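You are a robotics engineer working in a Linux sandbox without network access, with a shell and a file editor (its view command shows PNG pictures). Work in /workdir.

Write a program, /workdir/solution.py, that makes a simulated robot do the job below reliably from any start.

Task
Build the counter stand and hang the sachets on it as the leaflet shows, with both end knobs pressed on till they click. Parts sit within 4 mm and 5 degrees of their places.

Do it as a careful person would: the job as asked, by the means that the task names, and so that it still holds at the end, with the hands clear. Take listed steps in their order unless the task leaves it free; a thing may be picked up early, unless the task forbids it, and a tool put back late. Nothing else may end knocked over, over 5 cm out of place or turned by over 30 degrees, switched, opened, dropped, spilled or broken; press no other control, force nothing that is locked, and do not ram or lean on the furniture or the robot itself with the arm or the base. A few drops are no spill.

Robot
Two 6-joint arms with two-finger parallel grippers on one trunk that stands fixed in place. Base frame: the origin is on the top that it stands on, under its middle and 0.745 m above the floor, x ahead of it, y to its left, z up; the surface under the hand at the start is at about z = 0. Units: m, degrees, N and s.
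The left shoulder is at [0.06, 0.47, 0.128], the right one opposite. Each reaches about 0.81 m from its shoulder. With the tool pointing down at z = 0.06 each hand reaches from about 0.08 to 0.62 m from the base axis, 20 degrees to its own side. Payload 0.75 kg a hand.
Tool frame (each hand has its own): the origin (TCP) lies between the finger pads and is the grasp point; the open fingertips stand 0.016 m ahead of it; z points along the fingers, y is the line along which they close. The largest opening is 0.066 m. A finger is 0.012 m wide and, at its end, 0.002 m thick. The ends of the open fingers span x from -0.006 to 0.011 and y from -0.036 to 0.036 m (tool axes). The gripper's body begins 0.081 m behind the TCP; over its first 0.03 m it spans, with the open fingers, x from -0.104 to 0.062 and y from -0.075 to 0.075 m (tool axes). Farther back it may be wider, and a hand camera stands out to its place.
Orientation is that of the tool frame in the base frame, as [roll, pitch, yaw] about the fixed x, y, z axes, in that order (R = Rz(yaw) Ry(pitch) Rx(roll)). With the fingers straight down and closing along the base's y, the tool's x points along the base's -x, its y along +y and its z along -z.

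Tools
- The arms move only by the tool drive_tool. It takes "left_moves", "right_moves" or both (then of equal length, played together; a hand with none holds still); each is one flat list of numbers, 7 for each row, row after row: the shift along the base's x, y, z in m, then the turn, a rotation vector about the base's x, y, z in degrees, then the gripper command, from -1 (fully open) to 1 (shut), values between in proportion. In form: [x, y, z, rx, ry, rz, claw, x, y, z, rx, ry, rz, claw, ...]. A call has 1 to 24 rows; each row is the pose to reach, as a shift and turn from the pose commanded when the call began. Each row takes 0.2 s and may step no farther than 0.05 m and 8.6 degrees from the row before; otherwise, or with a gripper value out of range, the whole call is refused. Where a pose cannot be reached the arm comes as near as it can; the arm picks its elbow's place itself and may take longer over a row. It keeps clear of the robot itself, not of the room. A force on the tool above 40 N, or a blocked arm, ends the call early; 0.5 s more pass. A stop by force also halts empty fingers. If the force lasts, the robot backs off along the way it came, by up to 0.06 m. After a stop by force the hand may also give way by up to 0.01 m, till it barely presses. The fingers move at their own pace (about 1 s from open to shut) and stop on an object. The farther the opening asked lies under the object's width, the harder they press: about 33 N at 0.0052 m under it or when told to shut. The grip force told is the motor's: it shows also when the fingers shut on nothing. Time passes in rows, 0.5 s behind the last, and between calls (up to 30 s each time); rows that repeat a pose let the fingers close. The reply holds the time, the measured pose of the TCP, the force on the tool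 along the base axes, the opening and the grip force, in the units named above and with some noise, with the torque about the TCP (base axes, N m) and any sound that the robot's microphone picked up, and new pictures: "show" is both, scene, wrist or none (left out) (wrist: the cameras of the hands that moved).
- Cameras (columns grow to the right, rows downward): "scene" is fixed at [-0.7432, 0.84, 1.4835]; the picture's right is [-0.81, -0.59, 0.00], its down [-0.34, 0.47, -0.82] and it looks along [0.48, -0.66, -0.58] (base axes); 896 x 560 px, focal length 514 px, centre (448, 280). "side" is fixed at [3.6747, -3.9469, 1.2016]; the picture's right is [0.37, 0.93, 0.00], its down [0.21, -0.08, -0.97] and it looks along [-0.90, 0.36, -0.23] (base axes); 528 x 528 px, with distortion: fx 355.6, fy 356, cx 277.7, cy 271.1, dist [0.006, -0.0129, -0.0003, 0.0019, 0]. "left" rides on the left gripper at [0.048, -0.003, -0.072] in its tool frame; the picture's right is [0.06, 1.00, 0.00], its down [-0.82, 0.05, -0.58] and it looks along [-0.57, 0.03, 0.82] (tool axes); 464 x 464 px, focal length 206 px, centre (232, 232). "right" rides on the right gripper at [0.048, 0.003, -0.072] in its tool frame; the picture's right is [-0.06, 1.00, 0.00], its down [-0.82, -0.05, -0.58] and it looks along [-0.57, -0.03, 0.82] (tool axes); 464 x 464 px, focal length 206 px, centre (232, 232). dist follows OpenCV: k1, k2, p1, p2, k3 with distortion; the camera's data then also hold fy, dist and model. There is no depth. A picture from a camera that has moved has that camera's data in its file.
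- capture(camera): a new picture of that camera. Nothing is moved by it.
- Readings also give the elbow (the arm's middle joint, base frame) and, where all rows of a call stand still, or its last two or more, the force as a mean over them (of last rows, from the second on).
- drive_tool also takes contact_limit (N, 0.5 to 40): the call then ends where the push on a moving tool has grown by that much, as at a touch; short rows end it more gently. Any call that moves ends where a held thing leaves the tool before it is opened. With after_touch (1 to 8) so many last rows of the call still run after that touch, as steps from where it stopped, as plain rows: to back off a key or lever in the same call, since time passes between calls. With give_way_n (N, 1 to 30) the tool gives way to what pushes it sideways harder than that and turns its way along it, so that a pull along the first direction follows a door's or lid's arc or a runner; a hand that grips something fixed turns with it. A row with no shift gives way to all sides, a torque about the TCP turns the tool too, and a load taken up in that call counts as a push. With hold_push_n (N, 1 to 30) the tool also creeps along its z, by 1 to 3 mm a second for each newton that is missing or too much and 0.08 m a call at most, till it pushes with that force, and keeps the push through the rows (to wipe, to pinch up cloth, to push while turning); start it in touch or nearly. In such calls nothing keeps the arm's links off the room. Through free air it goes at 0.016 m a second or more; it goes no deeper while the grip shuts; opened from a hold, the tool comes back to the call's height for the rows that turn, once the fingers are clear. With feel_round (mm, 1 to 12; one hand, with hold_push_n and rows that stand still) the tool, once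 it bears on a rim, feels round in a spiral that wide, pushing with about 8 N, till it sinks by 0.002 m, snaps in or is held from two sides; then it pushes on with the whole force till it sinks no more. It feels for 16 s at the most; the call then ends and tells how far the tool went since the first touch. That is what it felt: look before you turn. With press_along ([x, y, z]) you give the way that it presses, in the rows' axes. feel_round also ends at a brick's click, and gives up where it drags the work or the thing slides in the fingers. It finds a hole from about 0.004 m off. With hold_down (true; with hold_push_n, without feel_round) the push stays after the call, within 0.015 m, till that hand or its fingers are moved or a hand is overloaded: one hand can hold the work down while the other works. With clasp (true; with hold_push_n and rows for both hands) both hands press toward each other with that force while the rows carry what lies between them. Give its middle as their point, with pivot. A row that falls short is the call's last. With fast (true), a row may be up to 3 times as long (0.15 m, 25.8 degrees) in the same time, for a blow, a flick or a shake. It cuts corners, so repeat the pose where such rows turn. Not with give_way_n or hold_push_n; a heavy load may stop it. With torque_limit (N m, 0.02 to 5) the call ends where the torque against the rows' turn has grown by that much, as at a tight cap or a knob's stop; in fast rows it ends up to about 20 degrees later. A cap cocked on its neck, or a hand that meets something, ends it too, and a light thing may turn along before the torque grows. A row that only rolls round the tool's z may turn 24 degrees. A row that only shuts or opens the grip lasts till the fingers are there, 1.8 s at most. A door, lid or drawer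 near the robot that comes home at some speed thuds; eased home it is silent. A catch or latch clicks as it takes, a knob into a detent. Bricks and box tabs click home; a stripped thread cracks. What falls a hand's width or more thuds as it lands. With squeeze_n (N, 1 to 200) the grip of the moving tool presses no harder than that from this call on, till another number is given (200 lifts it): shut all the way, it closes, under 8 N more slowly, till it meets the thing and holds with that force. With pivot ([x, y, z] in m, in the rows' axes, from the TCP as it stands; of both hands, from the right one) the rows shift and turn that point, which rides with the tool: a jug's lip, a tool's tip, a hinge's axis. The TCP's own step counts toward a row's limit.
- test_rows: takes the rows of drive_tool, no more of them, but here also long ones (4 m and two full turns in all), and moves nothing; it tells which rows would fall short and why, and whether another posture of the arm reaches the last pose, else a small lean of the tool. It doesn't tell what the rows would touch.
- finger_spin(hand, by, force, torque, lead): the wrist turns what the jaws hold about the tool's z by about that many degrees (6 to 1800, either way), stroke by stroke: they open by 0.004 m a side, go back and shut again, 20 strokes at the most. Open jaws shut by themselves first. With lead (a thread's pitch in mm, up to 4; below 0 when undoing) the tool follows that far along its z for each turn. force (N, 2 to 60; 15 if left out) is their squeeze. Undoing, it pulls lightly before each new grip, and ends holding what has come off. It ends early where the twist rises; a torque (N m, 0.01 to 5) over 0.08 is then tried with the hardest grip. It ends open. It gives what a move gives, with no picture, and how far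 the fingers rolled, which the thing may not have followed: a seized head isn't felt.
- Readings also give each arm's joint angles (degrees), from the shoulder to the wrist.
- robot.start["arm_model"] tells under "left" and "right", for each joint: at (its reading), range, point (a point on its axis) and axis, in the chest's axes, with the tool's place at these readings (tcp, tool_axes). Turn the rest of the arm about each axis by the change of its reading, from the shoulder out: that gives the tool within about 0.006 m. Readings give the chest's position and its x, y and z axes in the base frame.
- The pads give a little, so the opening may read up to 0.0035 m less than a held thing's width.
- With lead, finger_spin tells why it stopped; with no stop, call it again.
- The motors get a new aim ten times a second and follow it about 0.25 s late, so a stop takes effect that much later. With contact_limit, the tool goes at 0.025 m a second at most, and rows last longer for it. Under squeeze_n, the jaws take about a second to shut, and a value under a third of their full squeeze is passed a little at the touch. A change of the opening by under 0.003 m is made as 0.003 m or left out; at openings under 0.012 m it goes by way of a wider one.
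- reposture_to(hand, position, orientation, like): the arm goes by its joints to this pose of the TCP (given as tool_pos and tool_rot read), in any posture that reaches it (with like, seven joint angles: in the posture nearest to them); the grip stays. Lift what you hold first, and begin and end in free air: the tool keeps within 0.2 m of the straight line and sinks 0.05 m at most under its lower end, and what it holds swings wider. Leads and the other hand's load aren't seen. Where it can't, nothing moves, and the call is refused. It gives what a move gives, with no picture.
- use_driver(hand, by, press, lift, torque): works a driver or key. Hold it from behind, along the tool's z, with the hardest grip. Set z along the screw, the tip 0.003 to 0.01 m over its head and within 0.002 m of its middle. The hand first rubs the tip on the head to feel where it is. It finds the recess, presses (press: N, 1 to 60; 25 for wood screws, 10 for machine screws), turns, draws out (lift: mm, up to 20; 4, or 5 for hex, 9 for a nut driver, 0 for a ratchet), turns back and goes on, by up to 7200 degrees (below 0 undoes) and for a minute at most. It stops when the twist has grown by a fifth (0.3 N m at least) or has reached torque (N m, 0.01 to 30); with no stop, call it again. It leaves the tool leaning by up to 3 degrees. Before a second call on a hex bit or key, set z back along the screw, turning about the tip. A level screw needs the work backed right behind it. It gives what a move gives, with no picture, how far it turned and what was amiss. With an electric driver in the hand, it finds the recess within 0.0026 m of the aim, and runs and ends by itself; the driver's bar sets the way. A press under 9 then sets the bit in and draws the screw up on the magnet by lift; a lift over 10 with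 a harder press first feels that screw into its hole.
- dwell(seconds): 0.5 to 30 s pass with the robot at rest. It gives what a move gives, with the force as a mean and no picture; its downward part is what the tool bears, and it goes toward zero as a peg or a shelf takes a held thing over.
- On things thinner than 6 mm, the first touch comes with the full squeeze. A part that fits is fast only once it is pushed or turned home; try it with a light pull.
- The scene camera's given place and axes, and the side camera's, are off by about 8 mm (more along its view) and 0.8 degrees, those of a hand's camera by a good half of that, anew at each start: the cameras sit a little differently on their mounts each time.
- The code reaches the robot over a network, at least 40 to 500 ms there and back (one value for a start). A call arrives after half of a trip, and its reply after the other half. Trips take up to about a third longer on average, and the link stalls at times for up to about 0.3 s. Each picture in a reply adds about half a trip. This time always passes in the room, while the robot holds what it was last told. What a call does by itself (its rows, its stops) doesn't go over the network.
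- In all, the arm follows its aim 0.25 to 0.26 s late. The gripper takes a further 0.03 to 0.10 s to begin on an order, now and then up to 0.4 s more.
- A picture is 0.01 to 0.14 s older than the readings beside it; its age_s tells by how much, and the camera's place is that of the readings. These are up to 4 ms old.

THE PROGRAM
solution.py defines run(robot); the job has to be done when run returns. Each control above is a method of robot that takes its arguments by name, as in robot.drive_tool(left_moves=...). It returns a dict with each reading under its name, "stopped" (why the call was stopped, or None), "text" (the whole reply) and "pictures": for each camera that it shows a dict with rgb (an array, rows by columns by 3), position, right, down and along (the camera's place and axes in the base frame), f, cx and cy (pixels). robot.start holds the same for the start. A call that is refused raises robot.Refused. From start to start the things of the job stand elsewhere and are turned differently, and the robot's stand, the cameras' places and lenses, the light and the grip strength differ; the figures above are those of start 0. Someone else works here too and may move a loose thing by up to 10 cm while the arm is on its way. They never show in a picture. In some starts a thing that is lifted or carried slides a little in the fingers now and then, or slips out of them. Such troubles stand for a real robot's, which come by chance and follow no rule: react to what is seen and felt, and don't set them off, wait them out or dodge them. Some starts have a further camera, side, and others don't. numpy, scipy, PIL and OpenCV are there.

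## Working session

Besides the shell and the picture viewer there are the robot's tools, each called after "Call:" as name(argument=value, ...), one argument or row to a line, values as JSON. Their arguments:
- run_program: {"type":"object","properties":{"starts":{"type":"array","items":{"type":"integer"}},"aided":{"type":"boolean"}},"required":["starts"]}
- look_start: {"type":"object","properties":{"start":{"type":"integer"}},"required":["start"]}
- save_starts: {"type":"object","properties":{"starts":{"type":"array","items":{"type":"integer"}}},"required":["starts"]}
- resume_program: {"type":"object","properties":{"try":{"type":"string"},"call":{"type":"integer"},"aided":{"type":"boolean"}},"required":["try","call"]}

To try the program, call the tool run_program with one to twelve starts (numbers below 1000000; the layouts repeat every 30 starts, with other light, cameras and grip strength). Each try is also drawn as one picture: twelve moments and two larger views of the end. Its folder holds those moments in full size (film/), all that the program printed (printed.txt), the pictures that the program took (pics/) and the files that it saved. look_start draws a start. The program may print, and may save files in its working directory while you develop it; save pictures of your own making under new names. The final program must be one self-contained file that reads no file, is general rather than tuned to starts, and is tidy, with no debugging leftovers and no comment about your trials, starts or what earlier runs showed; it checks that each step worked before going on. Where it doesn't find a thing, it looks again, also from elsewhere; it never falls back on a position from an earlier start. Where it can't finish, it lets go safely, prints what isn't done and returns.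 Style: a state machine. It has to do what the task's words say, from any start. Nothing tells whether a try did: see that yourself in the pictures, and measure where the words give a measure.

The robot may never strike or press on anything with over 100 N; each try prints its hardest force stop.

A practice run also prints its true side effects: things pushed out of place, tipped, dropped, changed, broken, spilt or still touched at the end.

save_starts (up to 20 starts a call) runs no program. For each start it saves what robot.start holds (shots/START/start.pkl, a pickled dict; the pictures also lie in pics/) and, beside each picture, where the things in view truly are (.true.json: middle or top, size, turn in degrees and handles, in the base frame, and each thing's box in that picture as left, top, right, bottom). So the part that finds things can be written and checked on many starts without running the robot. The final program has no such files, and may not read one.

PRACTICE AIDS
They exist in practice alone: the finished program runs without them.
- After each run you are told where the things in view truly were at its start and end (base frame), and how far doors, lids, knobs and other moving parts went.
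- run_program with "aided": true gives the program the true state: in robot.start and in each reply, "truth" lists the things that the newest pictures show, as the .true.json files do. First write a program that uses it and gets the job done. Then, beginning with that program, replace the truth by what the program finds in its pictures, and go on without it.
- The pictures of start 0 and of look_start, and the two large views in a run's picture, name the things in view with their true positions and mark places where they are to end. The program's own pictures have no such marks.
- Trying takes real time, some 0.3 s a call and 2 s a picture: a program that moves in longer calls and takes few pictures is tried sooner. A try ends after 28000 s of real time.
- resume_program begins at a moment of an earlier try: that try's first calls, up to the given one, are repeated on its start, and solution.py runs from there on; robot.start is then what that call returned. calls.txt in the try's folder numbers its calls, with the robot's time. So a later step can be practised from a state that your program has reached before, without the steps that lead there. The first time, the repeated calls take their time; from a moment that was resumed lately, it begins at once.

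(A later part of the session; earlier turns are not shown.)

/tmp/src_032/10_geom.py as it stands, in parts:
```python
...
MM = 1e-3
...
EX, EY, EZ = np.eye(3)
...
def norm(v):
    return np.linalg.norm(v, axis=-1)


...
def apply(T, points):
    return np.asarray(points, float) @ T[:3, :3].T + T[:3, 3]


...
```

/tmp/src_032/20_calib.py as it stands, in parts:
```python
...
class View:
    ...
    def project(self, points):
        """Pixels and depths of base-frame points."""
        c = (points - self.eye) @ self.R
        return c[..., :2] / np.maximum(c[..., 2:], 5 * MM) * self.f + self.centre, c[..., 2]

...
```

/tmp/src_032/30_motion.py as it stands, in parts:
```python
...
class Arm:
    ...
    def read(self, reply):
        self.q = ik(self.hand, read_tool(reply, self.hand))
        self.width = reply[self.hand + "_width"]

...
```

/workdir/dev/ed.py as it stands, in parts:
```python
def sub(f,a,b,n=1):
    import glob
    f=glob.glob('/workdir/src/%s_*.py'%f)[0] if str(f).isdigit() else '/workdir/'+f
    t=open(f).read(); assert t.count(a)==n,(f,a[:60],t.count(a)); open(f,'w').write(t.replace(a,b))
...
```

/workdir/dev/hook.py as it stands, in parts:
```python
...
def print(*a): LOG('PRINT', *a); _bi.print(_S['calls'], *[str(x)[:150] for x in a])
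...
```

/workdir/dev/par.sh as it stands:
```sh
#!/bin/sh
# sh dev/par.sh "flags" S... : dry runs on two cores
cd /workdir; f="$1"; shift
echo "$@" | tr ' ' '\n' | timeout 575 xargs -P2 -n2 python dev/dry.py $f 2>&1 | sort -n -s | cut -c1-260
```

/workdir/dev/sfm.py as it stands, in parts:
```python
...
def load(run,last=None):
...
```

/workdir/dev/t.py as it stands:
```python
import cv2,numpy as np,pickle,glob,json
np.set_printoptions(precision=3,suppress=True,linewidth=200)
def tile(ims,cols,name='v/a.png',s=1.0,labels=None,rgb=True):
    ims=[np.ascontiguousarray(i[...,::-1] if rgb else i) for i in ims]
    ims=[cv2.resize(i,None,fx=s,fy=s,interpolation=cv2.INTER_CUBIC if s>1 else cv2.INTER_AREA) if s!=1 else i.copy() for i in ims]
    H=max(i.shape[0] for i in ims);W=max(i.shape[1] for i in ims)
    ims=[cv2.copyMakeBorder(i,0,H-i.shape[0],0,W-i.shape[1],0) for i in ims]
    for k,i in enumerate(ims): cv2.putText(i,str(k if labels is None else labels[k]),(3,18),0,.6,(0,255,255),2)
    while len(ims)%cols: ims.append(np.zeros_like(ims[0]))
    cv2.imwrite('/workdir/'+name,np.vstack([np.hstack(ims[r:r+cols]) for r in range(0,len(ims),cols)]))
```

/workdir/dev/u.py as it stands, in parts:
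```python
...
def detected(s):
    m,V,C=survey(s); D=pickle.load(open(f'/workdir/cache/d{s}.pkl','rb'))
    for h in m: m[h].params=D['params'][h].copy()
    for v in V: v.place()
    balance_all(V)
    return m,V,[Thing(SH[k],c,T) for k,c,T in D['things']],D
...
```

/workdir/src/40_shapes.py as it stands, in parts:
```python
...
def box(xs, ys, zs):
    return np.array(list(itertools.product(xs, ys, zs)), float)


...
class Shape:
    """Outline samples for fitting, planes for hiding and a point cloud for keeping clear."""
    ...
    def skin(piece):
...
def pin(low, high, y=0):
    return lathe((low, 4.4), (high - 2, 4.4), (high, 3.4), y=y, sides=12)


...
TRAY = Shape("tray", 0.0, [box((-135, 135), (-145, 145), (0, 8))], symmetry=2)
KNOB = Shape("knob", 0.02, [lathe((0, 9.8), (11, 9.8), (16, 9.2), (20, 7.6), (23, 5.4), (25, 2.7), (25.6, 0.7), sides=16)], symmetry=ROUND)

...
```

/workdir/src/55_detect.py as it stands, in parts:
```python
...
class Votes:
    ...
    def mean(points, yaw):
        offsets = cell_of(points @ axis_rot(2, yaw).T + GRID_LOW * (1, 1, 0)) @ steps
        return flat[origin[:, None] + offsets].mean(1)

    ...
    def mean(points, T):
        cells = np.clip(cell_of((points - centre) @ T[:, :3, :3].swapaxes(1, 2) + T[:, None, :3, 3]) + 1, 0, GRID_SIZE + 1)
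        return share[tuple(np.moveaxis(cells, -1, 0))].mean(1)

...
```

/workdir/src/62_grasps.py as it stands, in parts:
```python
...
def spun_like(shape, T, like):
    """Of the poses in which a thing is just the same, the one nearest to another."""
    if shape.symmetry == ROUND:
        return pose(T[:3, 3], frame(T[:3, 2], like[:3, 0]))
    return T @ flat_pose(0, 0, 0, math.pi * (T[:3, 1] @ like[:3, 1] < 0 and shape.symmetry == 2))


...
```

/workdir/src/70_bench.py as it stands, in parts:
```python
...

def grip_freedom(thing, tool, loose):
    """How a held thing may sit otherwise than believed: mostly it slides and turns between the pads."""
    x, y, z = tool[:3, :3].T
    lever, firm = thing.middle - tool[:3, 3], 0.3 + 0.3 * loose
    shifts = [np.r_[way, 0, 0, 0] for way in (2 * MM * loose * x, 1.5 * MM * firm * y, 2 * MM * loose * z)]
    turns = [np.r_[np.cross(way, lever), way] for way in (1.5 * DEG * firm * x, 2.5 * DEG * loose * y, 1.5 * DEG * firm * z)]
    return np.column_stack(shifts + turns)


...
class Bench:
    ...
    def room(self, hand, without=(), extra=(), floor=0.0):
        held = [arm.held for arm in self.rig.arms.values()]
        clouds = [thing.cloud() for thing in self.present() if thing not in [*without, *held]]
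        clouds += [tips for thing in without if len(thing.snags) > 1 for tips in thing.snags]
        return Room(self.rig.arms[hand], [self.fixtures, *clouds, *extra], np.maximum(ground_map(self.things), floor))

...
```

```bash
cd /workdir; cat src/62_grasps.py; cat dev/dry.py
```

```text
# ----------------------------------------------------------------------------
# Grasps (tool poses in the thing's frame) and the places that the leaflet shows.
# ----------------------------------------------------------------------------
Grasp = namedtuple("Grasp", "G width opening squeeze lying back cost")
HOVER = 0.05        # how far over a grasp the hand stops to look, and how far it lifts or backs off


def pinches(shape, leans, tip, width, spare, yaws=(0,), rolls=(0, 180), squeeze=200, lying=False):
    """Grasps with the fingertips' middle at tip(sin, cos of the lean), in mm along the yaw and up."""
    grasps = []
    for yaw, lean, roll in itertools.product(np.radians(yaws), np.radians(leans), np.radians(rolls)):
        ahead, up = tip(math.sin(lean), math.cos(lean))
        R = hand_axes(yaw, lean, roll)
        G = pose(axis_rot(2, yaw) @ (ahead, 0, up) * MM - R @ (FINGER_X, 0, FINGER_TIP), R)
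        body = cKDTree(shape.cloud).query(apply(G, BODY_BALLS[:, :3]))[0] - BODY_BALLS[:, 3]
        if body.min() > 3 * MM:
            grasps.append(Grasp(G, width * MM, min((width + spare) * MM, WIDEST), squeeze, lying,
                                -R[:, 2] if lying else EZ, 0.0 if lying else 1.5 * lean ** 2))
    return grasps


STANDING_GRASPS = {
    FOOT: pinches(FOOT, (0, 15, 28, 40), lambda s, c: (9 * s, 16.5 + 5 * s), 9, 22,
                  [side * yaw for side in (1, -1) for yaw in range(60, 121, 15)]),
    POST: pinches(POST, (0, 15, 28, 40), lambda s, c: (11 * s, 108.5 + 5 * s), 9, 20),
    RAIL: pinches(RAIL, (0, 15, 28, 40), lambda s, c: (5 * s, 1.5 + 5 * s), 30, 10, (90, -90)),
    HEADER: pinches(HEADER, (0, 15, 28, 40, 50), lambda s, c: (12 * s, 34), 3, 20, (90,)),
    SACHET: pinches(SACHET, (0, 12, 24, 35, 45), lambda s, c: (7 * s - 16, 67 + 3 * s), 3, 11, (90,)),
    KNOB: [grasp._replace(cost=8 * grasp.cost) for grasp in pinches(KNOB, (0, 7, 15, 30), lambda s, c: (6 * s, 3.5 + 5 * s), 20, 16)]}
LYING_GRASPS = {        # those off the middle or leaning aside are for things in tight spots
    POST: [grasp._replace(cost=abs(along - 62) / 40 + abs(yaw) / 25) for along in (62, 30, 84) for yaw in (0, 15, -15, 26, -26)
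           for grasp in pinches(POST, (45, 60, 75, 90, 115)[along > 80:],
                                lambda s, c: (12 - 0.28 * abs(yaw) - (3 if yaw else 5) * abs(c), along - 10 * c),
                                17.4, 18 - abs(yaw) / 5, [yaw], lying=True)],
    HEADER: [grasp for yaw in (0, 25, -25, 45, -45)
             for grasp in pinches(HEADER, [90], lambda s, c: (-3 - abs(yaw) / 7, 4), 8, 10, [yaw], (90, -90), lying=True)],
    SACHET: [grasp._replace(cost=abs(along - 30) / 10 + abs(yaw) / 6) for along in (30, 44) for yaw in (0, 7, -7)
             for grasp in pinches(SACHET, (45, 55, 70, 90, 115), lambda s, c: (7.5 - 0.3 * abs(yaw) - 5 * abs(c), along - 6 * c),
                                  44, 22 - abs(yaw), [yaw], squeeze=6, lying=True)],
    KNOB: [grasp._replace(cost=abs(yaw) / 10) for yaw in (0, 14, -14)
           for grasp in pinches(KNOB, (45, 60, 90, 115), lambda s, c: (8 - 0.25 * abs(yaw) - 5 * abs(c), 2.5 + 5 * s), 20, 16, [yaw], lying=True)]}


DOME_TOUCHES = pinches(KNOB, (0, 7, 15, 22, 30), lambda s, c: (7 * s, 21 + 5 * s), 12, 24)     # the tips' low corners on top
DOME_HOVER = 12 * MM


def grasps_of(shape, T):
    return (LYING_GRASPS if T[2, 2] <= math.cos(40 * DEG) and shape in LYING_GRASPS else STANDING_GRASPS)[shape]


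def underhand(shape, grasp):
    """Whether a finger is under the thing when that is upright, so that it is let go once it is on its pins."""
    return shape is HEADER and grasp.lying


def stances(shape, T):
    """The poses in which a thing is just the same; when it lies, its x points down."""
    if T[2, 2] > math.cos(40 * DEG):
        count = shape.symmetry or 24
        return T @ pose(R=axis_rot(2, np.arange(count) * 2 * math.pi / count))
    if shape.symmetry == ROUND:
        return pose(T[:3, 3], frame(T[:3, 2], -EZ))[None]
    return (T @ flat_pose(0, 0, 0, math.pi * (T[2, 0] > 0 and shape.symmetry == 2)))[None]


def spun_like(shape, T, like):
    """Of the poses in which a thing is just the same, the one nearest to another."""
    if shape.symmetry == ROUND:
        return pose(T[:3, 3], frame(T[:3, 2], like[:3, 0]))
    return T @ flat_pose(0, 0, 0, math.pi * (T[:3, 1] @ like[:3, 1] < 0 and shape.symmetry == 2))


class Place:
    """Where a thing belongs.  Its way in is given as shifts from the seat: ready, poised, the stages of the entry, onward."""

    def __init__(self, step, shape, colour, y=0.0):
        self.step, self.shape, self.colour, self.y, self.thing = step, shape, colour, y, None

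    def __str__(self):
        return "step %d, %s %s" % (self.step, self.colour, self.shape.kind)

    def takes(self, thing):
        return (thing.shape, thing.colour) == (self.shape, self.colour)

    def miss(self, thing, shift=np.zeros(3)):
        """How far each hole of a thing is from where a shift from the seat has it, in the seat's axes."""
        seat = self.seat()
        there = spun_like(self.shape, seat @ pose(shift), thing.T)
        return (apply(thing.T, self.holes) - apply(there, self.holes)) @ seat[:3, :3]

    def holds(self, thing):
        """Whether the thing sits here well enough."""
        seat = self.seat()
        miss, turn = np.abs(self.miss(thing)).max(0), gap(spun_like(self.shape, seat, thing.T), thing.T)[1]
        return miss[self.along] < (7 if self.shape is POST else 3.2) * MM and miss.max() < 7 * MM and turn < 4.2 * DEG

    def admit(self, thing):
        """Takes a thing for placed; a post or a knob is hard to see well, but can only rest at the seat's height."""
        seat = self.seat()
        self.thing, thing.T = thing, seat if self.shape is KNOB else spun_like(self.shape, thing.T, seat)
        if self.shape is POST:
            thing.T[2, 3] = seat[2, 3]

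    def way_out(self, thing):
        """The shifts from the seat by which a thing leaves; none if it is not on the pins or the peg."""
        miss, way = self.miss(thing).mean(0), [self.ready, self.poised, *itertools.chain(*self.entry), *self.onward[:-1]]
        near = norm(np.delete(miss, self.along)) < 14 * MM and miss[self.along] > -20 * MM and thing.upright
        return [shift for shift in way[::-1] if near and shift[self.along] > miss[self.along] - MM]


class PinPlace(Place):
    """On one or two pins, given as (place below, tip of its pin); the seat is `depth` under the tips."""
    along, play = 2, 1.0 * MM       # the axis of the way in, and how well the holes are to be lined up across it

    def __init__(self, step, shape, colour, pins, depth):
        super().__init__(step, shape, colour, np.mean([below.y + tip[1] for below, tip in pins]))
        self.pins, self.supports = pins, list(dict.fromkeys(below for below, _ in pins))
        self.holes = np.array([(0, below.y + tip[1] - self.y, 0) for below, tip in pins])
        self.ready, self.poised = (depth + 14 * MM) * EZ, (depth + 4 * MM) * EZ
        self.entry = [[(depth - sunk) * EZ] for sunk in (7 * MM, 15 * MM) if sunk < depth - 5 * MM] or [[1.5 * MM * EZ]]
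        self.onward = [-1.5 * MM * EZ]
        self.depth = depth

    def seat(self):
        tips = np.array([apply(below.thing.T, tip) for below, tip in self.pins])
        yaw = yaw_of(tips[-1] - tips[0]) - math.pi / 2 if len(tips) > 1 else 0.0
        return flat_pose(*tips.mean(0) - self.depth * EZ, yaw)


class PegPlace(Place):
    """On a peg of a rail."""
    OUT, SLACK = 32 * MM, HOLE_RADIUS - PEG_RADIUS
    along, play = 0, 1.6 * MM

    def __init__(self, step, colour, rail, y):
        super().__init__(step, SACHET, colour, y)
        self.supports, self.holes = [rail], np.array([SACHET_HOLE_Z * EZ])
        self.ready, self.poised, *way = [np.array([x - self.OUT, 0, z - PEG_Z + self.SLACK]) for x, z in np.array(
            [(80, 12.5), (68, 12.5), (62, 12), (55, 8.5), (49, 5.8), (45, 5.5), (32, 5.5), (32, 2)]) * MM]
        self.entry, self.onward = [way[:2], way[2:4]], way[4:]

    def seat(self):
        rail = self.supports[0].thing.T
        hole = apply(rail, (self.OUT, self.y, PEG_Z)) - self.SLACK * EZ
        return flat_pose(*hole - SACHET_HOLE_Z * EZ, yaw_of(rail[:3, 0]))


def leaflet():
    """The places in the leaflet's order.  Seen from the front, the stand's y runs to the right."""
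    foot, pin = Place(1, FOOT, "grey"), POST_TOP - POST_SHOULDER
    black = [PinPlace(2, POST, "black", [(foot, (0, y, FOOT_PIN_TOP))], FOOT_PIN_TOP - FOOT_TOP) for y in (-PIN_Y, PIN_Y)]
    lower = PinPlace(3, RAIL, "red", [(post, POST_TOP * EZ) for post in black], pin)
    tips = [(0, y, pin) for y in (-PIN_Y, PIN_Y)]       # of the pins that stand out of a rail
    chrome = [PinPlace(5, POST, "chrome", [(lower, tip)], pin - RAIL_TOP) for tip in tips]
    upper = PinPlace(6, RAIL, "red", [(post, POST_TOP * EZ) for post in chrome], pin)
    header = PinPlace(8, HEADER, "yellow", [(upper, tip) for tip in tips], pin - RAIL_TOP)
    row = ("orange", "green", "blue", "purple")
    return [foot, *black, lower, *[PegPlace(4, colour, lower, y) for colour, y in zip(row, PEG_YS)],
            *chrome, upper, *[PegPlace(7, colour, upper, y) for colour, y in zip(row[::-1], PEG_YS)],
            header, *[PinPlace(9, KNOB, "gold", [(header, tip - RAIL_TOP * EZ)], pin - RAIL_TOP - HEADER_BAR_TOP) for tip in tips]]
# kinematic dry run of the planner on cached layouts:  python dev/dry.py [-v] S...
exec(open('/workdir/dev/u.py').read())
VERB='-v' in sys.argv
def fake_job(s):
    m,V,th,D=detected(s)
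    class R: start=pickle.load(open('/workdir/shots/0/start.pkl','rb')); Refused=KeyError
    job=Job(R); b=job.bench
    for h,a in job.arms.items(): a.model=m[h]; a.q=survey_joints(h,*SURVEY[-1]); a.adrift=False
    b.things=th; b.where=D['where']; b.fixtures=fixtures(b.where,D['points'][D['err']<.6]); job.rows=0
    def play(commands,**k): job.rows+=len(next(iter(commands.values())))+4
    def follow(rows,free=True,**k):
        play(rows)
        for h,r in rows.items(): job.arms[h].q=r[-1]; job.arms[h].width=job.arms[h].opening if not job.arms[h].held else job.arms[h].width
    job.rig.follow=follow; job.sought=lambda:[]
    return job,V
def lean(T): return angle(T[:3,2],-EZ)/DEG
def dry(s):
    job,V=fake_job(s); state=job.choose; out=[]; t0=time.time(); rig=job.rig; n=0
    try:
      while state!=job.finish:
        n+=1
        if '-f' in sys.argv and job.places[0].thing: break
        if n>90: raise Trouble('endless')
        if state==job.walk:
            foot=job.foot(); p=job.swing; job.swings+=1
            job.approach(p.hand,.031,shifted(p.path[0]@p.grasp.G,HOVER*EZ),*(p.path@p.grasp.G))
            foot.T=p.path[-1]; job.arms[p.hand].q=job.arms[p.hand].model.joints(shifted(foot.T@p.grasp.G,HOVER*EZ))
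            out.append('slide%s(%.1f %d,%d,%d)'%(p.hand[0],p.cost,*foot.T[:2,3]/MM,yaw_of(-foot.T[:3,0])/DEG)); state=job.choose
        elif state==job.pick:
            c=job.carry; a=job.arms[c.hand]; g=c.grasp
            out.append('%s%s%s%s:%.1f'%(c.hand[0].upper(),c.thing.shape.kind[0],'' if c.thing.upright else '_','' if c.place else '>(%d,%d)'%tuple(c.goal[:2,3]*100),c.cost))
            if VERB: print(c.thing,c.place,c.hand,'lean',round(lean(g.G)),'cost %.1f'%c.cost,'%.0fs'%(time.time()-t0))
            job.approach(c.hand,g.opening,shifted(c.stance@g.G,HOVER*EZ),c.stance@g.G)
            a.held,a.grasp,a.grip,a.width=c.thing,g,inv(g.G),g.width; a.opening=0
            if c.place:
                job.sense=lambda *k:None; job.bring()
                if not job.watched: out[-1]+='!W'
                c.place.thing=c.thing
            else: job.approach(c.hand,0,shifted(c.goal,HOVER*EZ)@g.G,c.goal@g.G); c.thing.parked+=1
            c.thing.T=c.goal; a.held=None; a.width=a.opening=g.opening
            a.q=a.model.joints(shifted(c.goal@g.G,HOVER*c.goal[:3,:3]@g.back)); state=job.choose
        else: state=state()
      [job.rest(h) for h in HANDS]
      if job.vacant(): raise Trouble('undone %s'%job.vacant()[0])
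    except Trouble as t: out.append('## '+str(t))
    short=[o for o in out if VERB or '>' in o or '#' in o or '!' in o or 'slide' in o or float(o.split(':')[1])>3.5]
    print(s,'n%d %ds cpu%d'%(len(out),job.rows*.2,time.time()-t0),*short,flush=True)
    return job,V
if "-k" in sys.argv: Planner.foot_path=lambda self,foot: np.array([flat_pose(*foot.T[:2,3],0,yaw_of(foot.T[:3,0]))]*2)
if __name__=="__main__":
    for s in [int(a) for a in sys.argv[1:] if a[0]!="-"]: dry(s)
```

```bash
cd /workdir; cat dev/u.py | head -80; python - <<'P'
import json,glob
for s in range(0,30):
    f=sorted(glob.glob('shots/%d/pics/*scene.true.json'%s))
    if not f: f=sorted(glob.glob('shots/%d/**/*.true.json'%s,recursive=True))
    d=json.load(open(f[0]))
    items=d if isinstance(d,list) else d.get('things',d)
    print(s,[ (i.get('name'),i.get('turn', i.get('turn_deg'))) for i in items if 'tray' in str(i.get('name'))])
P
```

```text
import os
os.environ['OPENBLAS_NUM_THREADS']='1'
exec(open('/workdir/dev/t.py').read())
for _f in sorted(glob.glob('/workdir/src/[1-8]*.py')): exec(compile(open(_f).read(),_f,'exec'))
import time,sys
def LOG(*a): pass
def SHOT(*a): pass
def load_views(run,models=None):
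    L=pickle.load(open(f'/workdir/runs/{run}/log.pkl','rb'))
    P=[(i,h,r) for i,(n,k,r) in enumerate(L) for h in HANDS if h in r.get('pictures',{}) and h+'_width' in r]
    if models is None:
        models={}
        for h in HANDS:
            M=np.array([inv(read_tool(r,h))@read_camera(r['pictures'][h]) for i,g,r in P if g==h])
            models[h]=ArmModel(h,pose(M[:,:3,3].mean(0),Rotation.from_matrix(M[:,:3,:3]).mean().as_matrix()))
    V=[]
    for i,h,r in P: V.append(View(models[h],r['pictures'][h],r[h+'_width'])); V[-1].i=i
    return models,V
def showp(models):
    for h,m in models.items():
        p=m.params; print(h[0],'off',np.round(p[:6]/DEG,2),'tilt',np.round(p[6:8]/DEG,2),'sh',np.round(p[8:11]/MM,1),'cam',np.round(p[11:14]/MM,1),np.round(p[14:17]/DEG,2),'flex',np.round(p[17:]/DEG,2))
def ortho(v,O,U,W,ur,wr,s=5,grid=10):
    "image of the plane O+u*U+w*W (mm ranges), s px/mm, w upward"
    u=np.arange(ur[0]*s,ur[1]*s)/s; w=np.arange(wr[1]*s,wr[0]*s,-1)/s
    P=np.array(O)+u[None,:,None]*MM*np.array(U)+w[:,None,None]*MM*np.array(W)
    px,_=v.project(P); im=cv2.remap(v.rgb,px[...,0].astype('f4'),px[...,1].astype('f4'),cv2.INTER_CUBIC); o=im.copy()
    for a in range(-300,1200,grid):
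        if ur[0]<=a<ur[1]: x=int((a-ur[0])*s); cv2.line(o,(x,0),(x,9999),(0,255,255),1); cv2.putText(im,str(a),(x-6,im.shape[0]-3),0,.38,(0,0,255),1)
        if wr[0]<=a<wr[1]: y=int((wr[1]-a)*s); cv2.line(o,(0,y),(9999,y),(0,255,255),1); cv2.putText(im,str(a),(0,y+4),0,.38,(0,0,255),1)
    return cv2.addWeighted(im,.75,o,.25,0)
def tri(obs):
    A=np.zeros((3,3));b=np.zeros(3)
    for v,p in obs: d=v.rays(p); M=np.eye(3)-np.outer(d,d); A+=M;b+=M@v.eye
    X=np.linalg.solve(A,b); return X
def load_cal(run,cal=None):
    C=pickle.load(open(f'/workdir/runs/{cal or run}/cal.pkl','rb')); models={h:ArmModel(h,C[h][0]) for h in C}
    for h in C: models[h].params=C[h][1]
    return load_views(run,models)

import zlib
def records(run,pix=True):
    f=open(f'/workdir/runs/{run}/rec.pkl','rb'); L=[]
    while True:
        try: L.append(pickle.load(f))
        except EOFError: break
    if pix:
        P={}
        for p in glob.glob(f'/workdir/runs/{run}/pics/*.png'):
            if 'left' in p or 'right' in p:
                im=np.ascontiguousarray(cv2.imread(p)[...,::-1]); P[zlib.crc32(im.tobytes())]=im
        for n,k,r in L:
            if n!='note':
                for c,p in (r.get('pictures') or {}).items(): p['rgb']=P.get(p['rgb'])
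    return L
def rec_views(run):
    L=records(run); P=[(i,h,r) for i,(n,k,r) in enumerate(L) if n not in('note','start') for h in HANDS if h in (r.get('pictures') or {})]
    models={}
    for h in HANDS:
        M=np.array([inv(read_tool(r,h))@read_camera(r['pictures'][h]) for i,g,r in P if g==h and h+'_tool_pos' in r])
        models[h]=ArmModel(h,pose(M[:,:3,3].mean(0),Rotation.from_matrix(M[:,:3,:3]).mean().as_matrix()))
    V=[]
    for i,h,r in P: V.append(View(models[h],r['pictures'][h],r.get(h+'_width',.066))); V[-1].i=i
    return models,V
def truth(s): return json.load(open(f'/workdir/shots/{s%30}/pics/000_scene.true.json'))['things']
def survey(s):
    C=pickle.load(open(f'/workdir/cache/{s}.pkl','rb')); models={h:ArmModel(h,C['mount'][h]) for h in HANDS}
    for h in HANDS: models[h].params=C['params'][h].copy()
    return models,[View(models[h],p,w) for h,p,w in C['pics']],C
LAY=list(range(30))+[32]
def balance_all(V):
    for h in HANDS:
        W=[v for v in V if v.hand==h]
        if not W: continue
        g=WOOD/np.median(np.vstack([wood_samples(v,1) for v in W]),0)
        for v in W: balance(v,g)
def overlay(v,things,s=3,around=None,size=None,others=()):
    im=cv2.resize(np.uint8(255*np.clip(v.rgb*v.gain/255,0,1)**.8),None,fx=s,fy=s,interpolation=cv2.INTER_CUBIC)
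    for t in things:
        o=outline(t,t.T,v,in_front(v,t,t.T,others),400)
        if o is None: continue
0 []
1 []
2 []
3 []
4 []
5 []
6 []
7 []
8 []
9 []
10 []
11 []
12 []
13 []
14 []
15 []
16 []
17 []
18 []
19 []
20 []
21 []
22 []
23 []
24 []
25 []
26 []
27 []
28 []
29 []
```

```bash
cd /workdir; cp -r src /tmp/src_033; sed -n 80,140p dev/u.py; cat dev/ed.py; python - <<'P'
exec(open('dev/ed.py').read())
sub(40,'''KNOB = Shape("knob"''','''TRAY_RIBS = np.vstack([Shape.skin(box((x - 1.5, x + 1.5), (y - 12.5, y + 12.5), (8, 16)) * MM)
                       for x in (-47.5, -22.5) for y in (-108.5, -36, 36, 108.5)])
TRAY_PINS = np.vstack([Shape.skin(pin(8, 23, y) * MM + 106 * MM * -EX) for y in (-90, -20)])       # of the left tray
KNOB = Shape("knob"''')
sub(70,'''def grip_freedom(''','''def tray_fittings(tray):
    """A cloud over the ribs and pins that stand on a tray."""
    T = spun_like(TRAY, tray.T, np.eye(4))
    return apply(T, np.vstack([TRAY_RIBS, TRAY_PINS * (1, np.sign(T[1, 3]), 1)]))


def grip_freedom(''')
sub(70,'''        clouds += [tips for thing in without''','''        clouds += [tray_fittings(thing) for thing in self.things if thing.shape is TRAY]
        clouds += [tips for thing in without''')
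P
python - <<'P'
exec(open('/workdir/dev/u.py').read())
ims=[]
for s in (5,2,8,12,21,27):
    m,V,th,D=detected(s)
    for t in th:
        if t.shape is TRAY:
            P=tray_fittings(t)
            v=min(V,key=lambda v: norm(v.eye-(t.middle+(-.03,0,.25))))
            px=v.project(P)[0]
            im=cv2.resize(np.uint8(255*np.clip(v.rgb*v.gain/255,0,1)**1.5),None,fx=3,fy=3,interpolation=cv2.INTER_CUBIC)
            for p in px[::7]: cv2.circle(im,(int(p[0]*3+1),int(p[1]*3+1)),1,(255,0,0),-1)
            c=px.mean(0)*3; x0=int(np.clip(c[0]-350,0,1392-700)); y0=int(np.clip(c[1]-350,0,1392-700))
            ims.append(cv2.resize(im[y0:y0+700,x0:x0+700],(480,480),interpolation=cv2.INTER_AREA))
while len(ims)%4: ims.append(ims[0]*0)
cv2.imwrite('v/a.png',np.vstack([np.hstack(ims[i:i+4]) for i in range(0,len(ims),4)])[...,::-1])
P
```

```text
        if o is None: continue
        for p in (v.project(o[0])[0]+.5)*s-.5: cv2.circle(im,tuple(np.int32(np.round(p*8))),6,(0,255,255),-1,cv2.LINE_AA,3)
    if around is not None:
        c,z=v.project(np.array(around)); r=int(size*v.f/max(z,.03)*s); c=np.int32(c*s)
        im=cv2.resize(cv2.getRectSubPix(im,(2*r,2*r),(float(c[0]),float(c[1]))),(300,300),interpolation=cv2.INTER_AREA if r>150 else cv2.INTER_CUBIC)
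    return im
COL={'hazelnut':'orange','pistachio':'green','chickpea':'blue','raisin':'purple'}
def match_truth(t,TR):
    L=[r for r in TR if t.shape.kind in r['name'] and COL.get(r['name'].split()[0],t.colour)==t.colour]
    if not L: return None
    return min(L,key=lambda r:norm(np.array(r['centre'])-t.middle))
def compare(t,TR):
    r=match_truth(t,TR)
    if r is None: return None
    d=(t.middle-np.array(r['centre']))/MM; tilt=angle(t.T[:3,2],EZ)/DEG-r['tilt']
    dy=wrap(yaw_of(-t.T[:3,1])-(r['yaw']+180)*DEG)/DEG
    if t.shape.symmetry==2: dy=(dy+90)%180-90
    if t.shape.symmetry==0: dy=0
    return d,tilt,dy
SH={s.kind:s for s in (FOOT,RAIL,HEADER,SACHET,POST,KNOB,TRAY)}
def detected(s):
    m,V,C=survey(s); D=pickle.load(open(f'/workdir/cache/d{s}.pkl','rb'))
    for h in m: m[h].params=D['params'][h].copy()
    for v in V: v.place()
    balance_all(V)
    return m,V,[Thing(SH[k],c,T) for k,c,T in D['things']],D
def topview(V,things=(),where=None,z=.008,fine=3):
    A=np.array([np.dstack([flattened(v,np.uint8(np.clip(v.rgb*v.gain,0,255)),z,fine,cv2.INTER_LINEAR),flattened(v,clear_pixels(v),z,fine)]) for v in V])
    S=np.where(A[...,3:]>0,A[...,:3].astype(np.uint16),999); S.sort(0); n=(A[...,3]>0).sum(0)
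    im=np.ascontiguousarray(np.uint8(np.minimum(np.take_along_axis(S,(n//2)[None,...,None].clip(0,len(V)-1),0)[0],255)))
    if where is not None:
        w=cv2.resize(np.uint8(where),None,fx=fine,fy=fine,interpolation=0); im[w-cv2.erode(w,np.ones((3,3)))>0]=(255,0,255)
    for t in things:
        for p in t.shape.pieces:
            c=(apply(t.T,p)[:,:2]-GRID_LOW[:2])/CELL*fine
            cv2.polylines(im,[cv2.convexHull(np.int32(np.round(c[:,::-1]*8)))],True,(0,255,255),1,cv2.LINE_AA,3)
    return np.ascontiguousarray(im[::-1,::-1])
View.dull=None
def sub(f,a,b,n=1):
    import glob
    f=glob.glob('/workdir/src/%s_*.py'%f)[0] if str(f).isdigit() else '/workdir/'+f
    t=open(f).read(); assert t.count(a)==n,(f,a[:60],t.count(a)); open(f,'w').write(t.replace(a,b))
def between(f,a,z,b):
    "replace from a up to (not including) z"
    import glob
    f=glob.glob('/workdir/src/%s_*.py'%f)[0] if str(f).isdigit() else '/workdir/'+f
    t=open(f).read(); assert t.count(a)==1,(f,a,t.count(a)); i=t.index(a); j=t.index(z,i+len(a)) if z else len(t); open(f,'w').write(t[:i]+b+t[j:])
```

View /workdir/v/a.png

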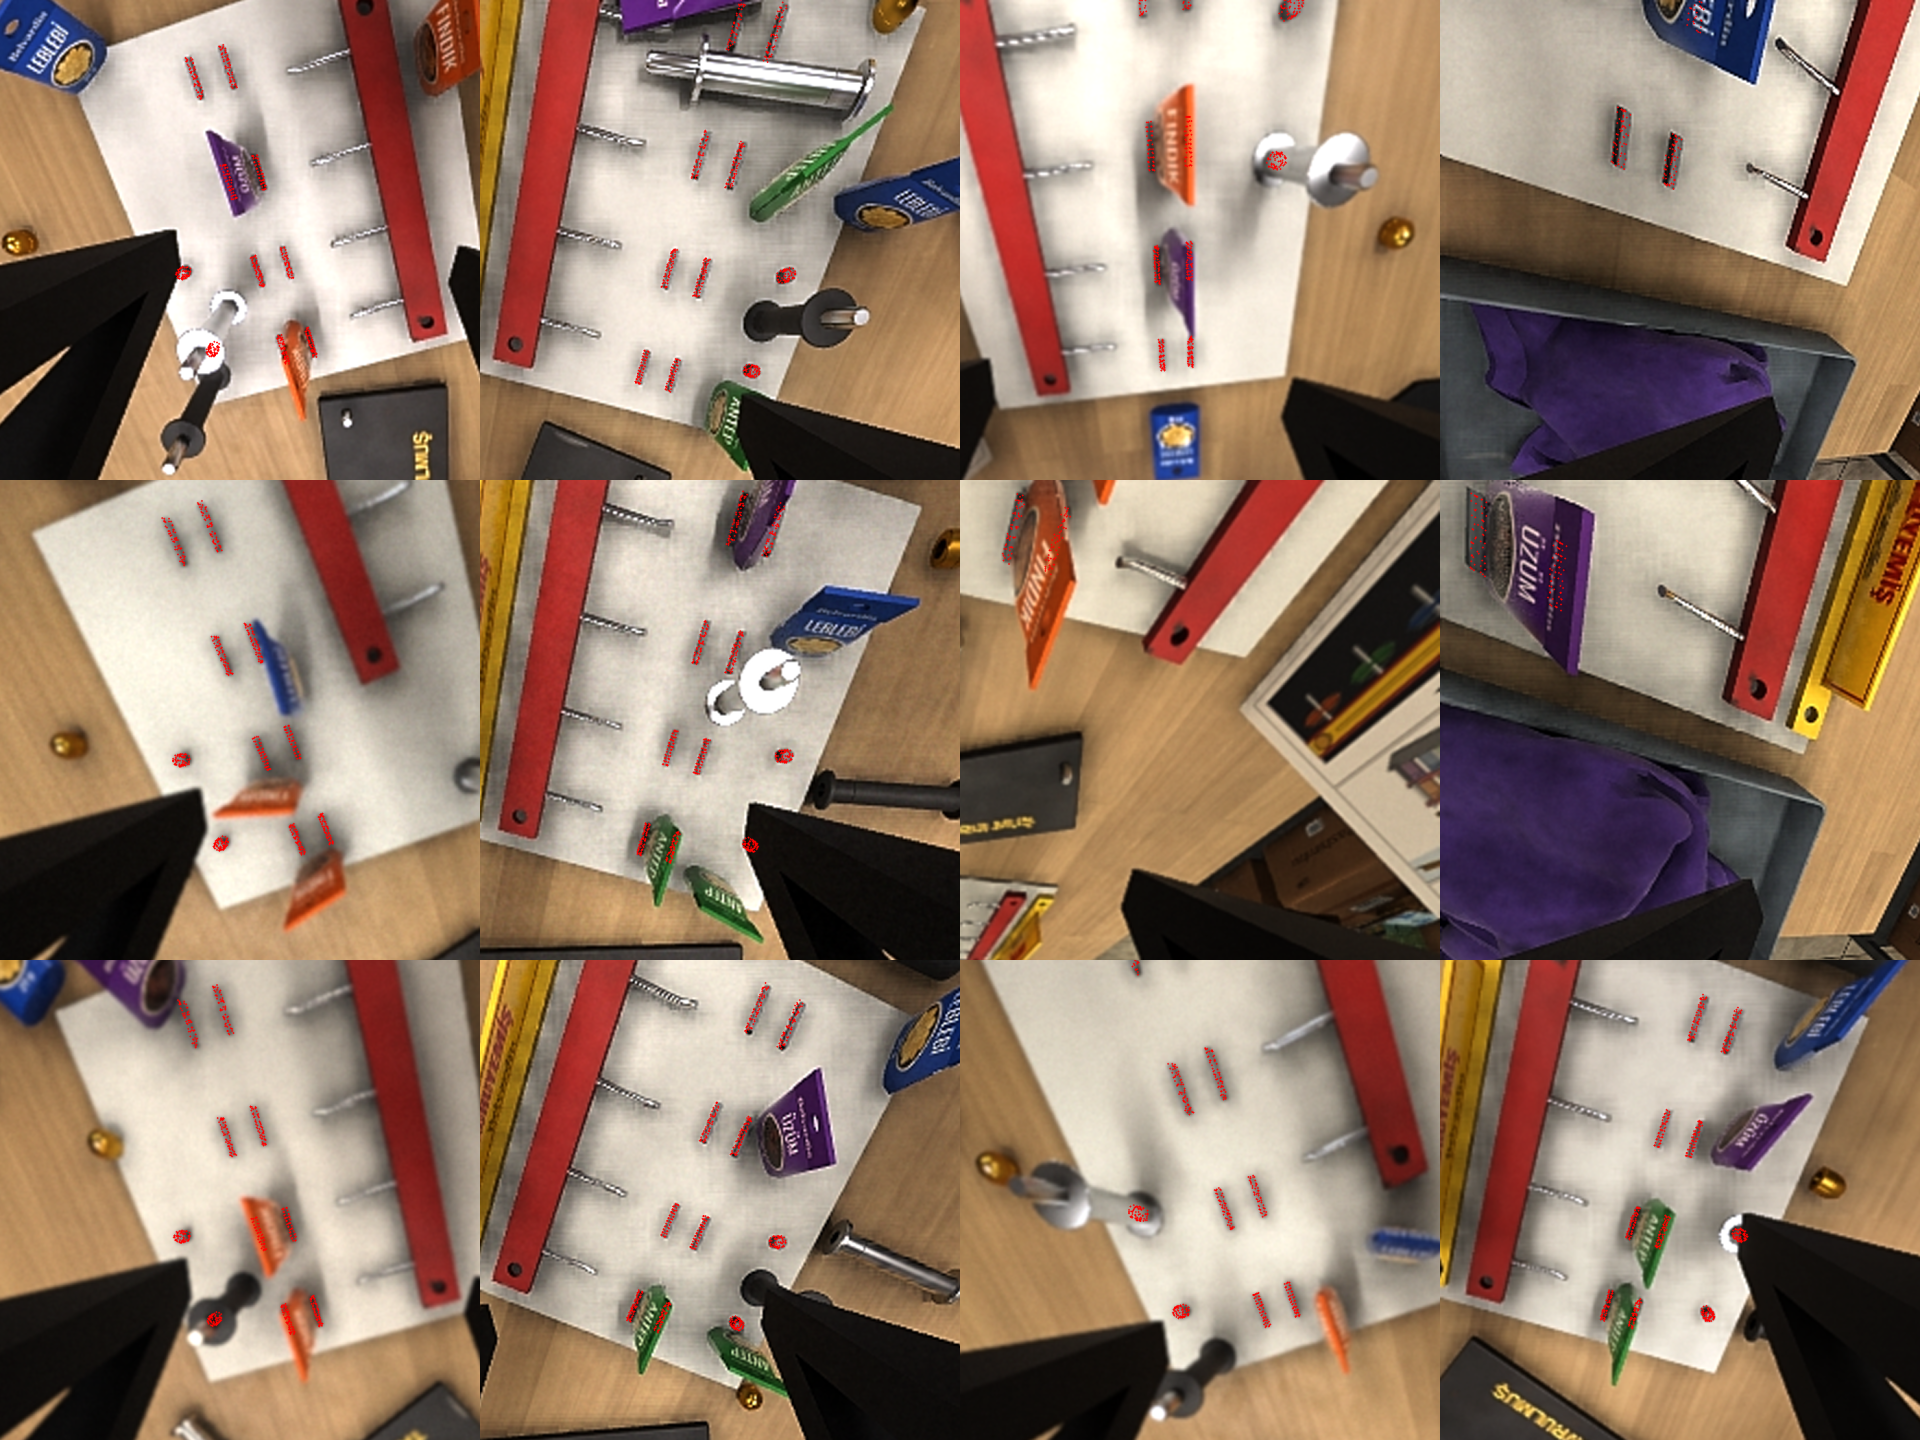

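```bash
cd /workdir; sh dev/par.sh "" $(seq 0 15)
```

```text
0 n22 403s cpu40 Ls_>(8,10):0.6 slider(5.3 280,-67,66) slidel(3.7 339,-26,34) Rs_>(8,-17):1.9 slider(2.2 275,-67,0)
1 n23 420s cpu36 slidel(6.1 331,95,72) Rs_>(11,-22):1.4 slidel(4.2 258,-16,10) slidel(1.6 281,-20,0) Lk>(12,-13):3.3 Rk>(12,9):2.7
2 n24 402s cpu36 slider(10.6 370,-46,48) Rp>(17,-34):0.0 Rs>(11,-30):0.0 slider(7.7 288,-114,0) Ls>(7,-19):3.4 Ls_>(10,0):4.1 Lk>(13,-15):4.2 Rk:3.6
3 n25 430s cpu37 Ls_>(17,21):0.8 slidel(12.4 397,107,72) Rs>(16,-24):0.0 slidel(9.5 303,-13,0) slider(10.4 240,-15,-28) slidel(3.6 216,2,-15) slider(2.5 250,7,0) Rh>(12,-17):2.0
4 n26 463s cpu44 slider(9.1 272,-9,-50) Rp>(7,-23):0.0 slider(6.5 310,-27,-32) Ls_>(7,20):0.3 slidel(3.6 248,10,0) Rs_>(7,-9):4.2 Rs_>(10,-14):4.2 Rk>(9,12):2.8 Lk>(9,-10):2.6
5 n29 503s cpu77 slidel(11.0 379,-50,151) slider(10.8 340,58,98) slidel(7.5 348,-23,61) slidel(5.7 371,-4,48) Rs>(16,-30):0.0 slider(3.5 289,-73,0) Rs_>(6,-16):4.8 Rs_>(10,-16):6.2 Rh>(16,-27):0.6 Ls>(9,-16):3.2 Lk>(13,-15):3.6 Rk>(13,4):2.9
6 n27 460s cpu52 slider(13.0 407,-2,73) Rp>(16,-34):0.0 Rs>(12,-27):0.1 slider(10.9 313,-126,0) slider(12.0 249,-128,-28) slider(4.4 232,-123,-36) slidel(3.5 209,-100,-21) slider(2.5 258,-96,0) Ls>(7,-18):3.2 Lk_>(10,-17):6.5 Rk:3.7!W
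7 n24 449s cpu83 slider(6.4 368,-96,-72) Rp_>(8,10):0.3 slider(5.2 273,25,0) Ls_>(10,6):3.9 Ls_>(7,9):7.2 Rk>(12,14):3.2 Lk_>(8,-14):3.3
8 n23 449s cpu56 slidel(5.4 364,80,65) slidel(3.4 271,-23,0) Rh>(14,-23):1.5 Ls:3.6 Ls_>(10,10):4.0 Lk>(11,-14):3.3 Rk>(11,9):4.6
9 n22 407s cpu29 slider(7.2 378,-140,-69) Lp>(12,18):0.0 slider(5.0 284,-25,0) Lk>(12,-14):3.4 Rk>(12,8):2.8
10 n22 426s cpu55 slidel(6.6 333,-31,-84) slidel(5.0 240,115,0) Lr>(30,8):8.7 Rh>(38,7):1.0 Rr>(6,18):3.4
11 n24 409s cpu59 Rp_>(8,-17):0.3 Lp_>(16,14):1.8 slider(6.4 343,-203,-71) slider(4.4 248,-84,0) Rs_>(7,-11):3.6 Ls>(7,-17):3.2 Lk>(9,-16):3.6 Rk:3.6
12 n24 411s cpu41 Rp_>(8,6):0.7 slider(6.3 282,-99,86) slider(4.6 358,-21,36) slider(2.8 290,-67,0) Ls>(10,-15):3.2 Lk>(13,-14):3.4 Rk>(13,4):2.9
13 n26 475s cpu48 Ls_>(8,10):1.7 Rs_>(16,-24):0.7 slider(4.5 382,-15,-13) slidel(3.5 314,0,18) slider(1.7 277,-16,0) Rr>(11,-13):5.6 Ls_>(12,7):4.0 Lk>(12,-13):3.0 Rk>(12,10):2.4
14 n22 396s cpu45 slider(7.4 393,-155,-50) slider(4.9 293,-79,7) Ls_>(10,4):3.5 Lk>(14,-15):3.8 Rk>(12,3):2.8
15 n25 451s cpu83 Rs_>(11,13):1.8 slider(4.9 355,-189,-65) slider(3.3 261,-84,0) Rs_>(7,-14):3.9 Ls>(8,-17):3.2 Ls_>(17,13):4.4 Ls_>(8,7):8.3 Rk>(10,3):3.6
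```

```bash
cd /workdir; sh dev/par.sh "" $(seq 16 29)
```

```text
Traceback (most recent call last):
  File "/workdir/dev/dry.py", line 51, in <module>
    for s in [int(a) for a in sys.argv[1:] if a[0]!="-"]: dry(s)
                                                          ~~~^^^
  File "/workdir/dev/dry.py", line 42, in dry
    else: state=state()
                ~~~~~^^
  File "/workdir/src/80_job.py", line 328, in shove
    self.rig.drag(hand, np.array([blend(start, end, share) for share in np.linspace(0, 1, 8)]), 1 + 2 * press, -SHOVE_PRESS * press)
    ~~~~~~~~~~~~~^^^^^^^^^^^^^^^^^^^^^^^^^^^^^^^^^^^^^^^^^^^^^^^^^^^^^^^^^^^^^^^^^^^^^^^^^^^^^^^^^^^^^^^^^^^^^^^^^^^^^^^^^^^^^^^^^^^
  File "/workdir/src/30_motion.py", line 191, in drag
    return self.play({hand: np.vstack([np.linspace(arm.command, commands[0], 4)[1:-1], commands])})
           ~~~~~~~~~^^^^^^^^^^^^^^^^^^^^^^^^^^^^^^^^^^^^^^^^^^^^^^^^^^^^^^^^^^^^^^^^^^^^^^^^^^^^^^^
  File "/workdir/src/30_motion.py", line 142, in play
    reply = self.call("drive_tool", **moves, **options, show=show if part is calls[-1] else "none")
  File "/workdir/src/30_motion.py", line 116, in call
    reply = getattr(self.robot, name)(**arguments)
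            ~~~~~~~^^^^^^^^^^^^^^^^^^
AttributeError: type object 'R' has no attribute 'drive_tool'
18 n24 433s cpu38 slider(6.0 262,-64,-42) slider(4.3 299,-77,-25) Lr>(31,51):1.5 slidel(2.5 248,-49,0) Ls>(7,-14):3.7 Lk>(9,-12):2.8 Rk>(9,6):2.4
19 n24 440s cpu37 Ls_>(11,19):0.4 slidel(5.3 408,43,47) slidel(3.8 299,-26,-12) slidel(1.4 273,-16,0) Rh>(13,-23):1.4 Lk>(12,-13):2.9 Rk>(12,10):2.6
20 n24 394s cpu25 Rs_>(12,-15):0.8 slider(12.8 433,-78,-50) slider(8.3 461,-93,-36) slider(6.9 343,-44,22) slider(3.9 297,-67,0) Rr:3.9 Rs:4.0 Lk>(14,-14):3.6 Rk>(14,4):2.9
21 n24 459s cpu72 Lp_>(10,6):0.3 slider(4.8 378,-59,-50) slider(3.5 294,13,0) Ls_>(7,13):4.5 Ls_>(12,7):7.1 Rk>(14,12):3.1 Lk>(14,-9):2.6
22 n23 396s cpu33 Rp_>(17,-32):0.5 slidel(6.7 435,-47,47) Ls_>(17,13):0.6 slider(4.5 308,-119,-20) slidel(2.2 266,-98,0) Lk_>(8,-22):3.9
23 n25 415s cpu98 Rk_>(16,-30):1.2 slider(6.3 391,-166,-57) slider(5.0 302,-78,0) slider(3.6 288,-81,-6) Ls_>(11,8):4.8 Ls_>(13,-3):7.2 Rs_>(9,-7):7.8 Lk>(12,-15):3.6 Rk:4.3
24 n23 396s cpu41 slider(7.2 408,-124,-47) slider(5.2 434,-136,-34) slider(4.4 319,-90,22) slider(2.4 274,-113,0) Ls>(10,-17):3.3 Lk>(12,-15):4.1
25 n23 426s cpu45 slider(7.6 394,9,-69) slidel(6.1 299,122,0) Rh>(17,-7):0.7 Rr>(8,18):3.4 Rs_>(14,6):2.7 Ls_>(14,11):6.8
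26 n23 433s cpu38 Lp>(16,24):0.0 slidel(7.8 336,108,76) slidel(6.2 241,-21,0) Rs_>(7,-13):6.4 Lk>(8,-13):3.2 Rk>(8,9):2.3
27 n25 447s cpu63 slidel(6.0 408,79,42) slidel(4.2 304,18,-12) slidel(1.8 277,29,0) Ls_>(9,12):3.5 Rh>(14,-21):1.2 Ls_>(8,15):7.5 Rk_>(9,16):5.4 Lk>(12,-8):3.6
28 n24 407s cpu36 Rs_>(11,-25):0.6 slider(5.2 283,-83,78) Ls_>(8,6):0.5 slidel(4.0 351,-21,37) slider(2.6 282,-69,0) Lk>(12,-14):3.4 Rk>(12,4):3.8
29 n23 416s cpu25 slider(5.6 269,54,75) slider(4.1 221,-48,23) slidel(2.1 274,-51,0) Ls>(9,-14):3.2 Lk>(12,-13):3.0 Rk>(12,6):2.9
```

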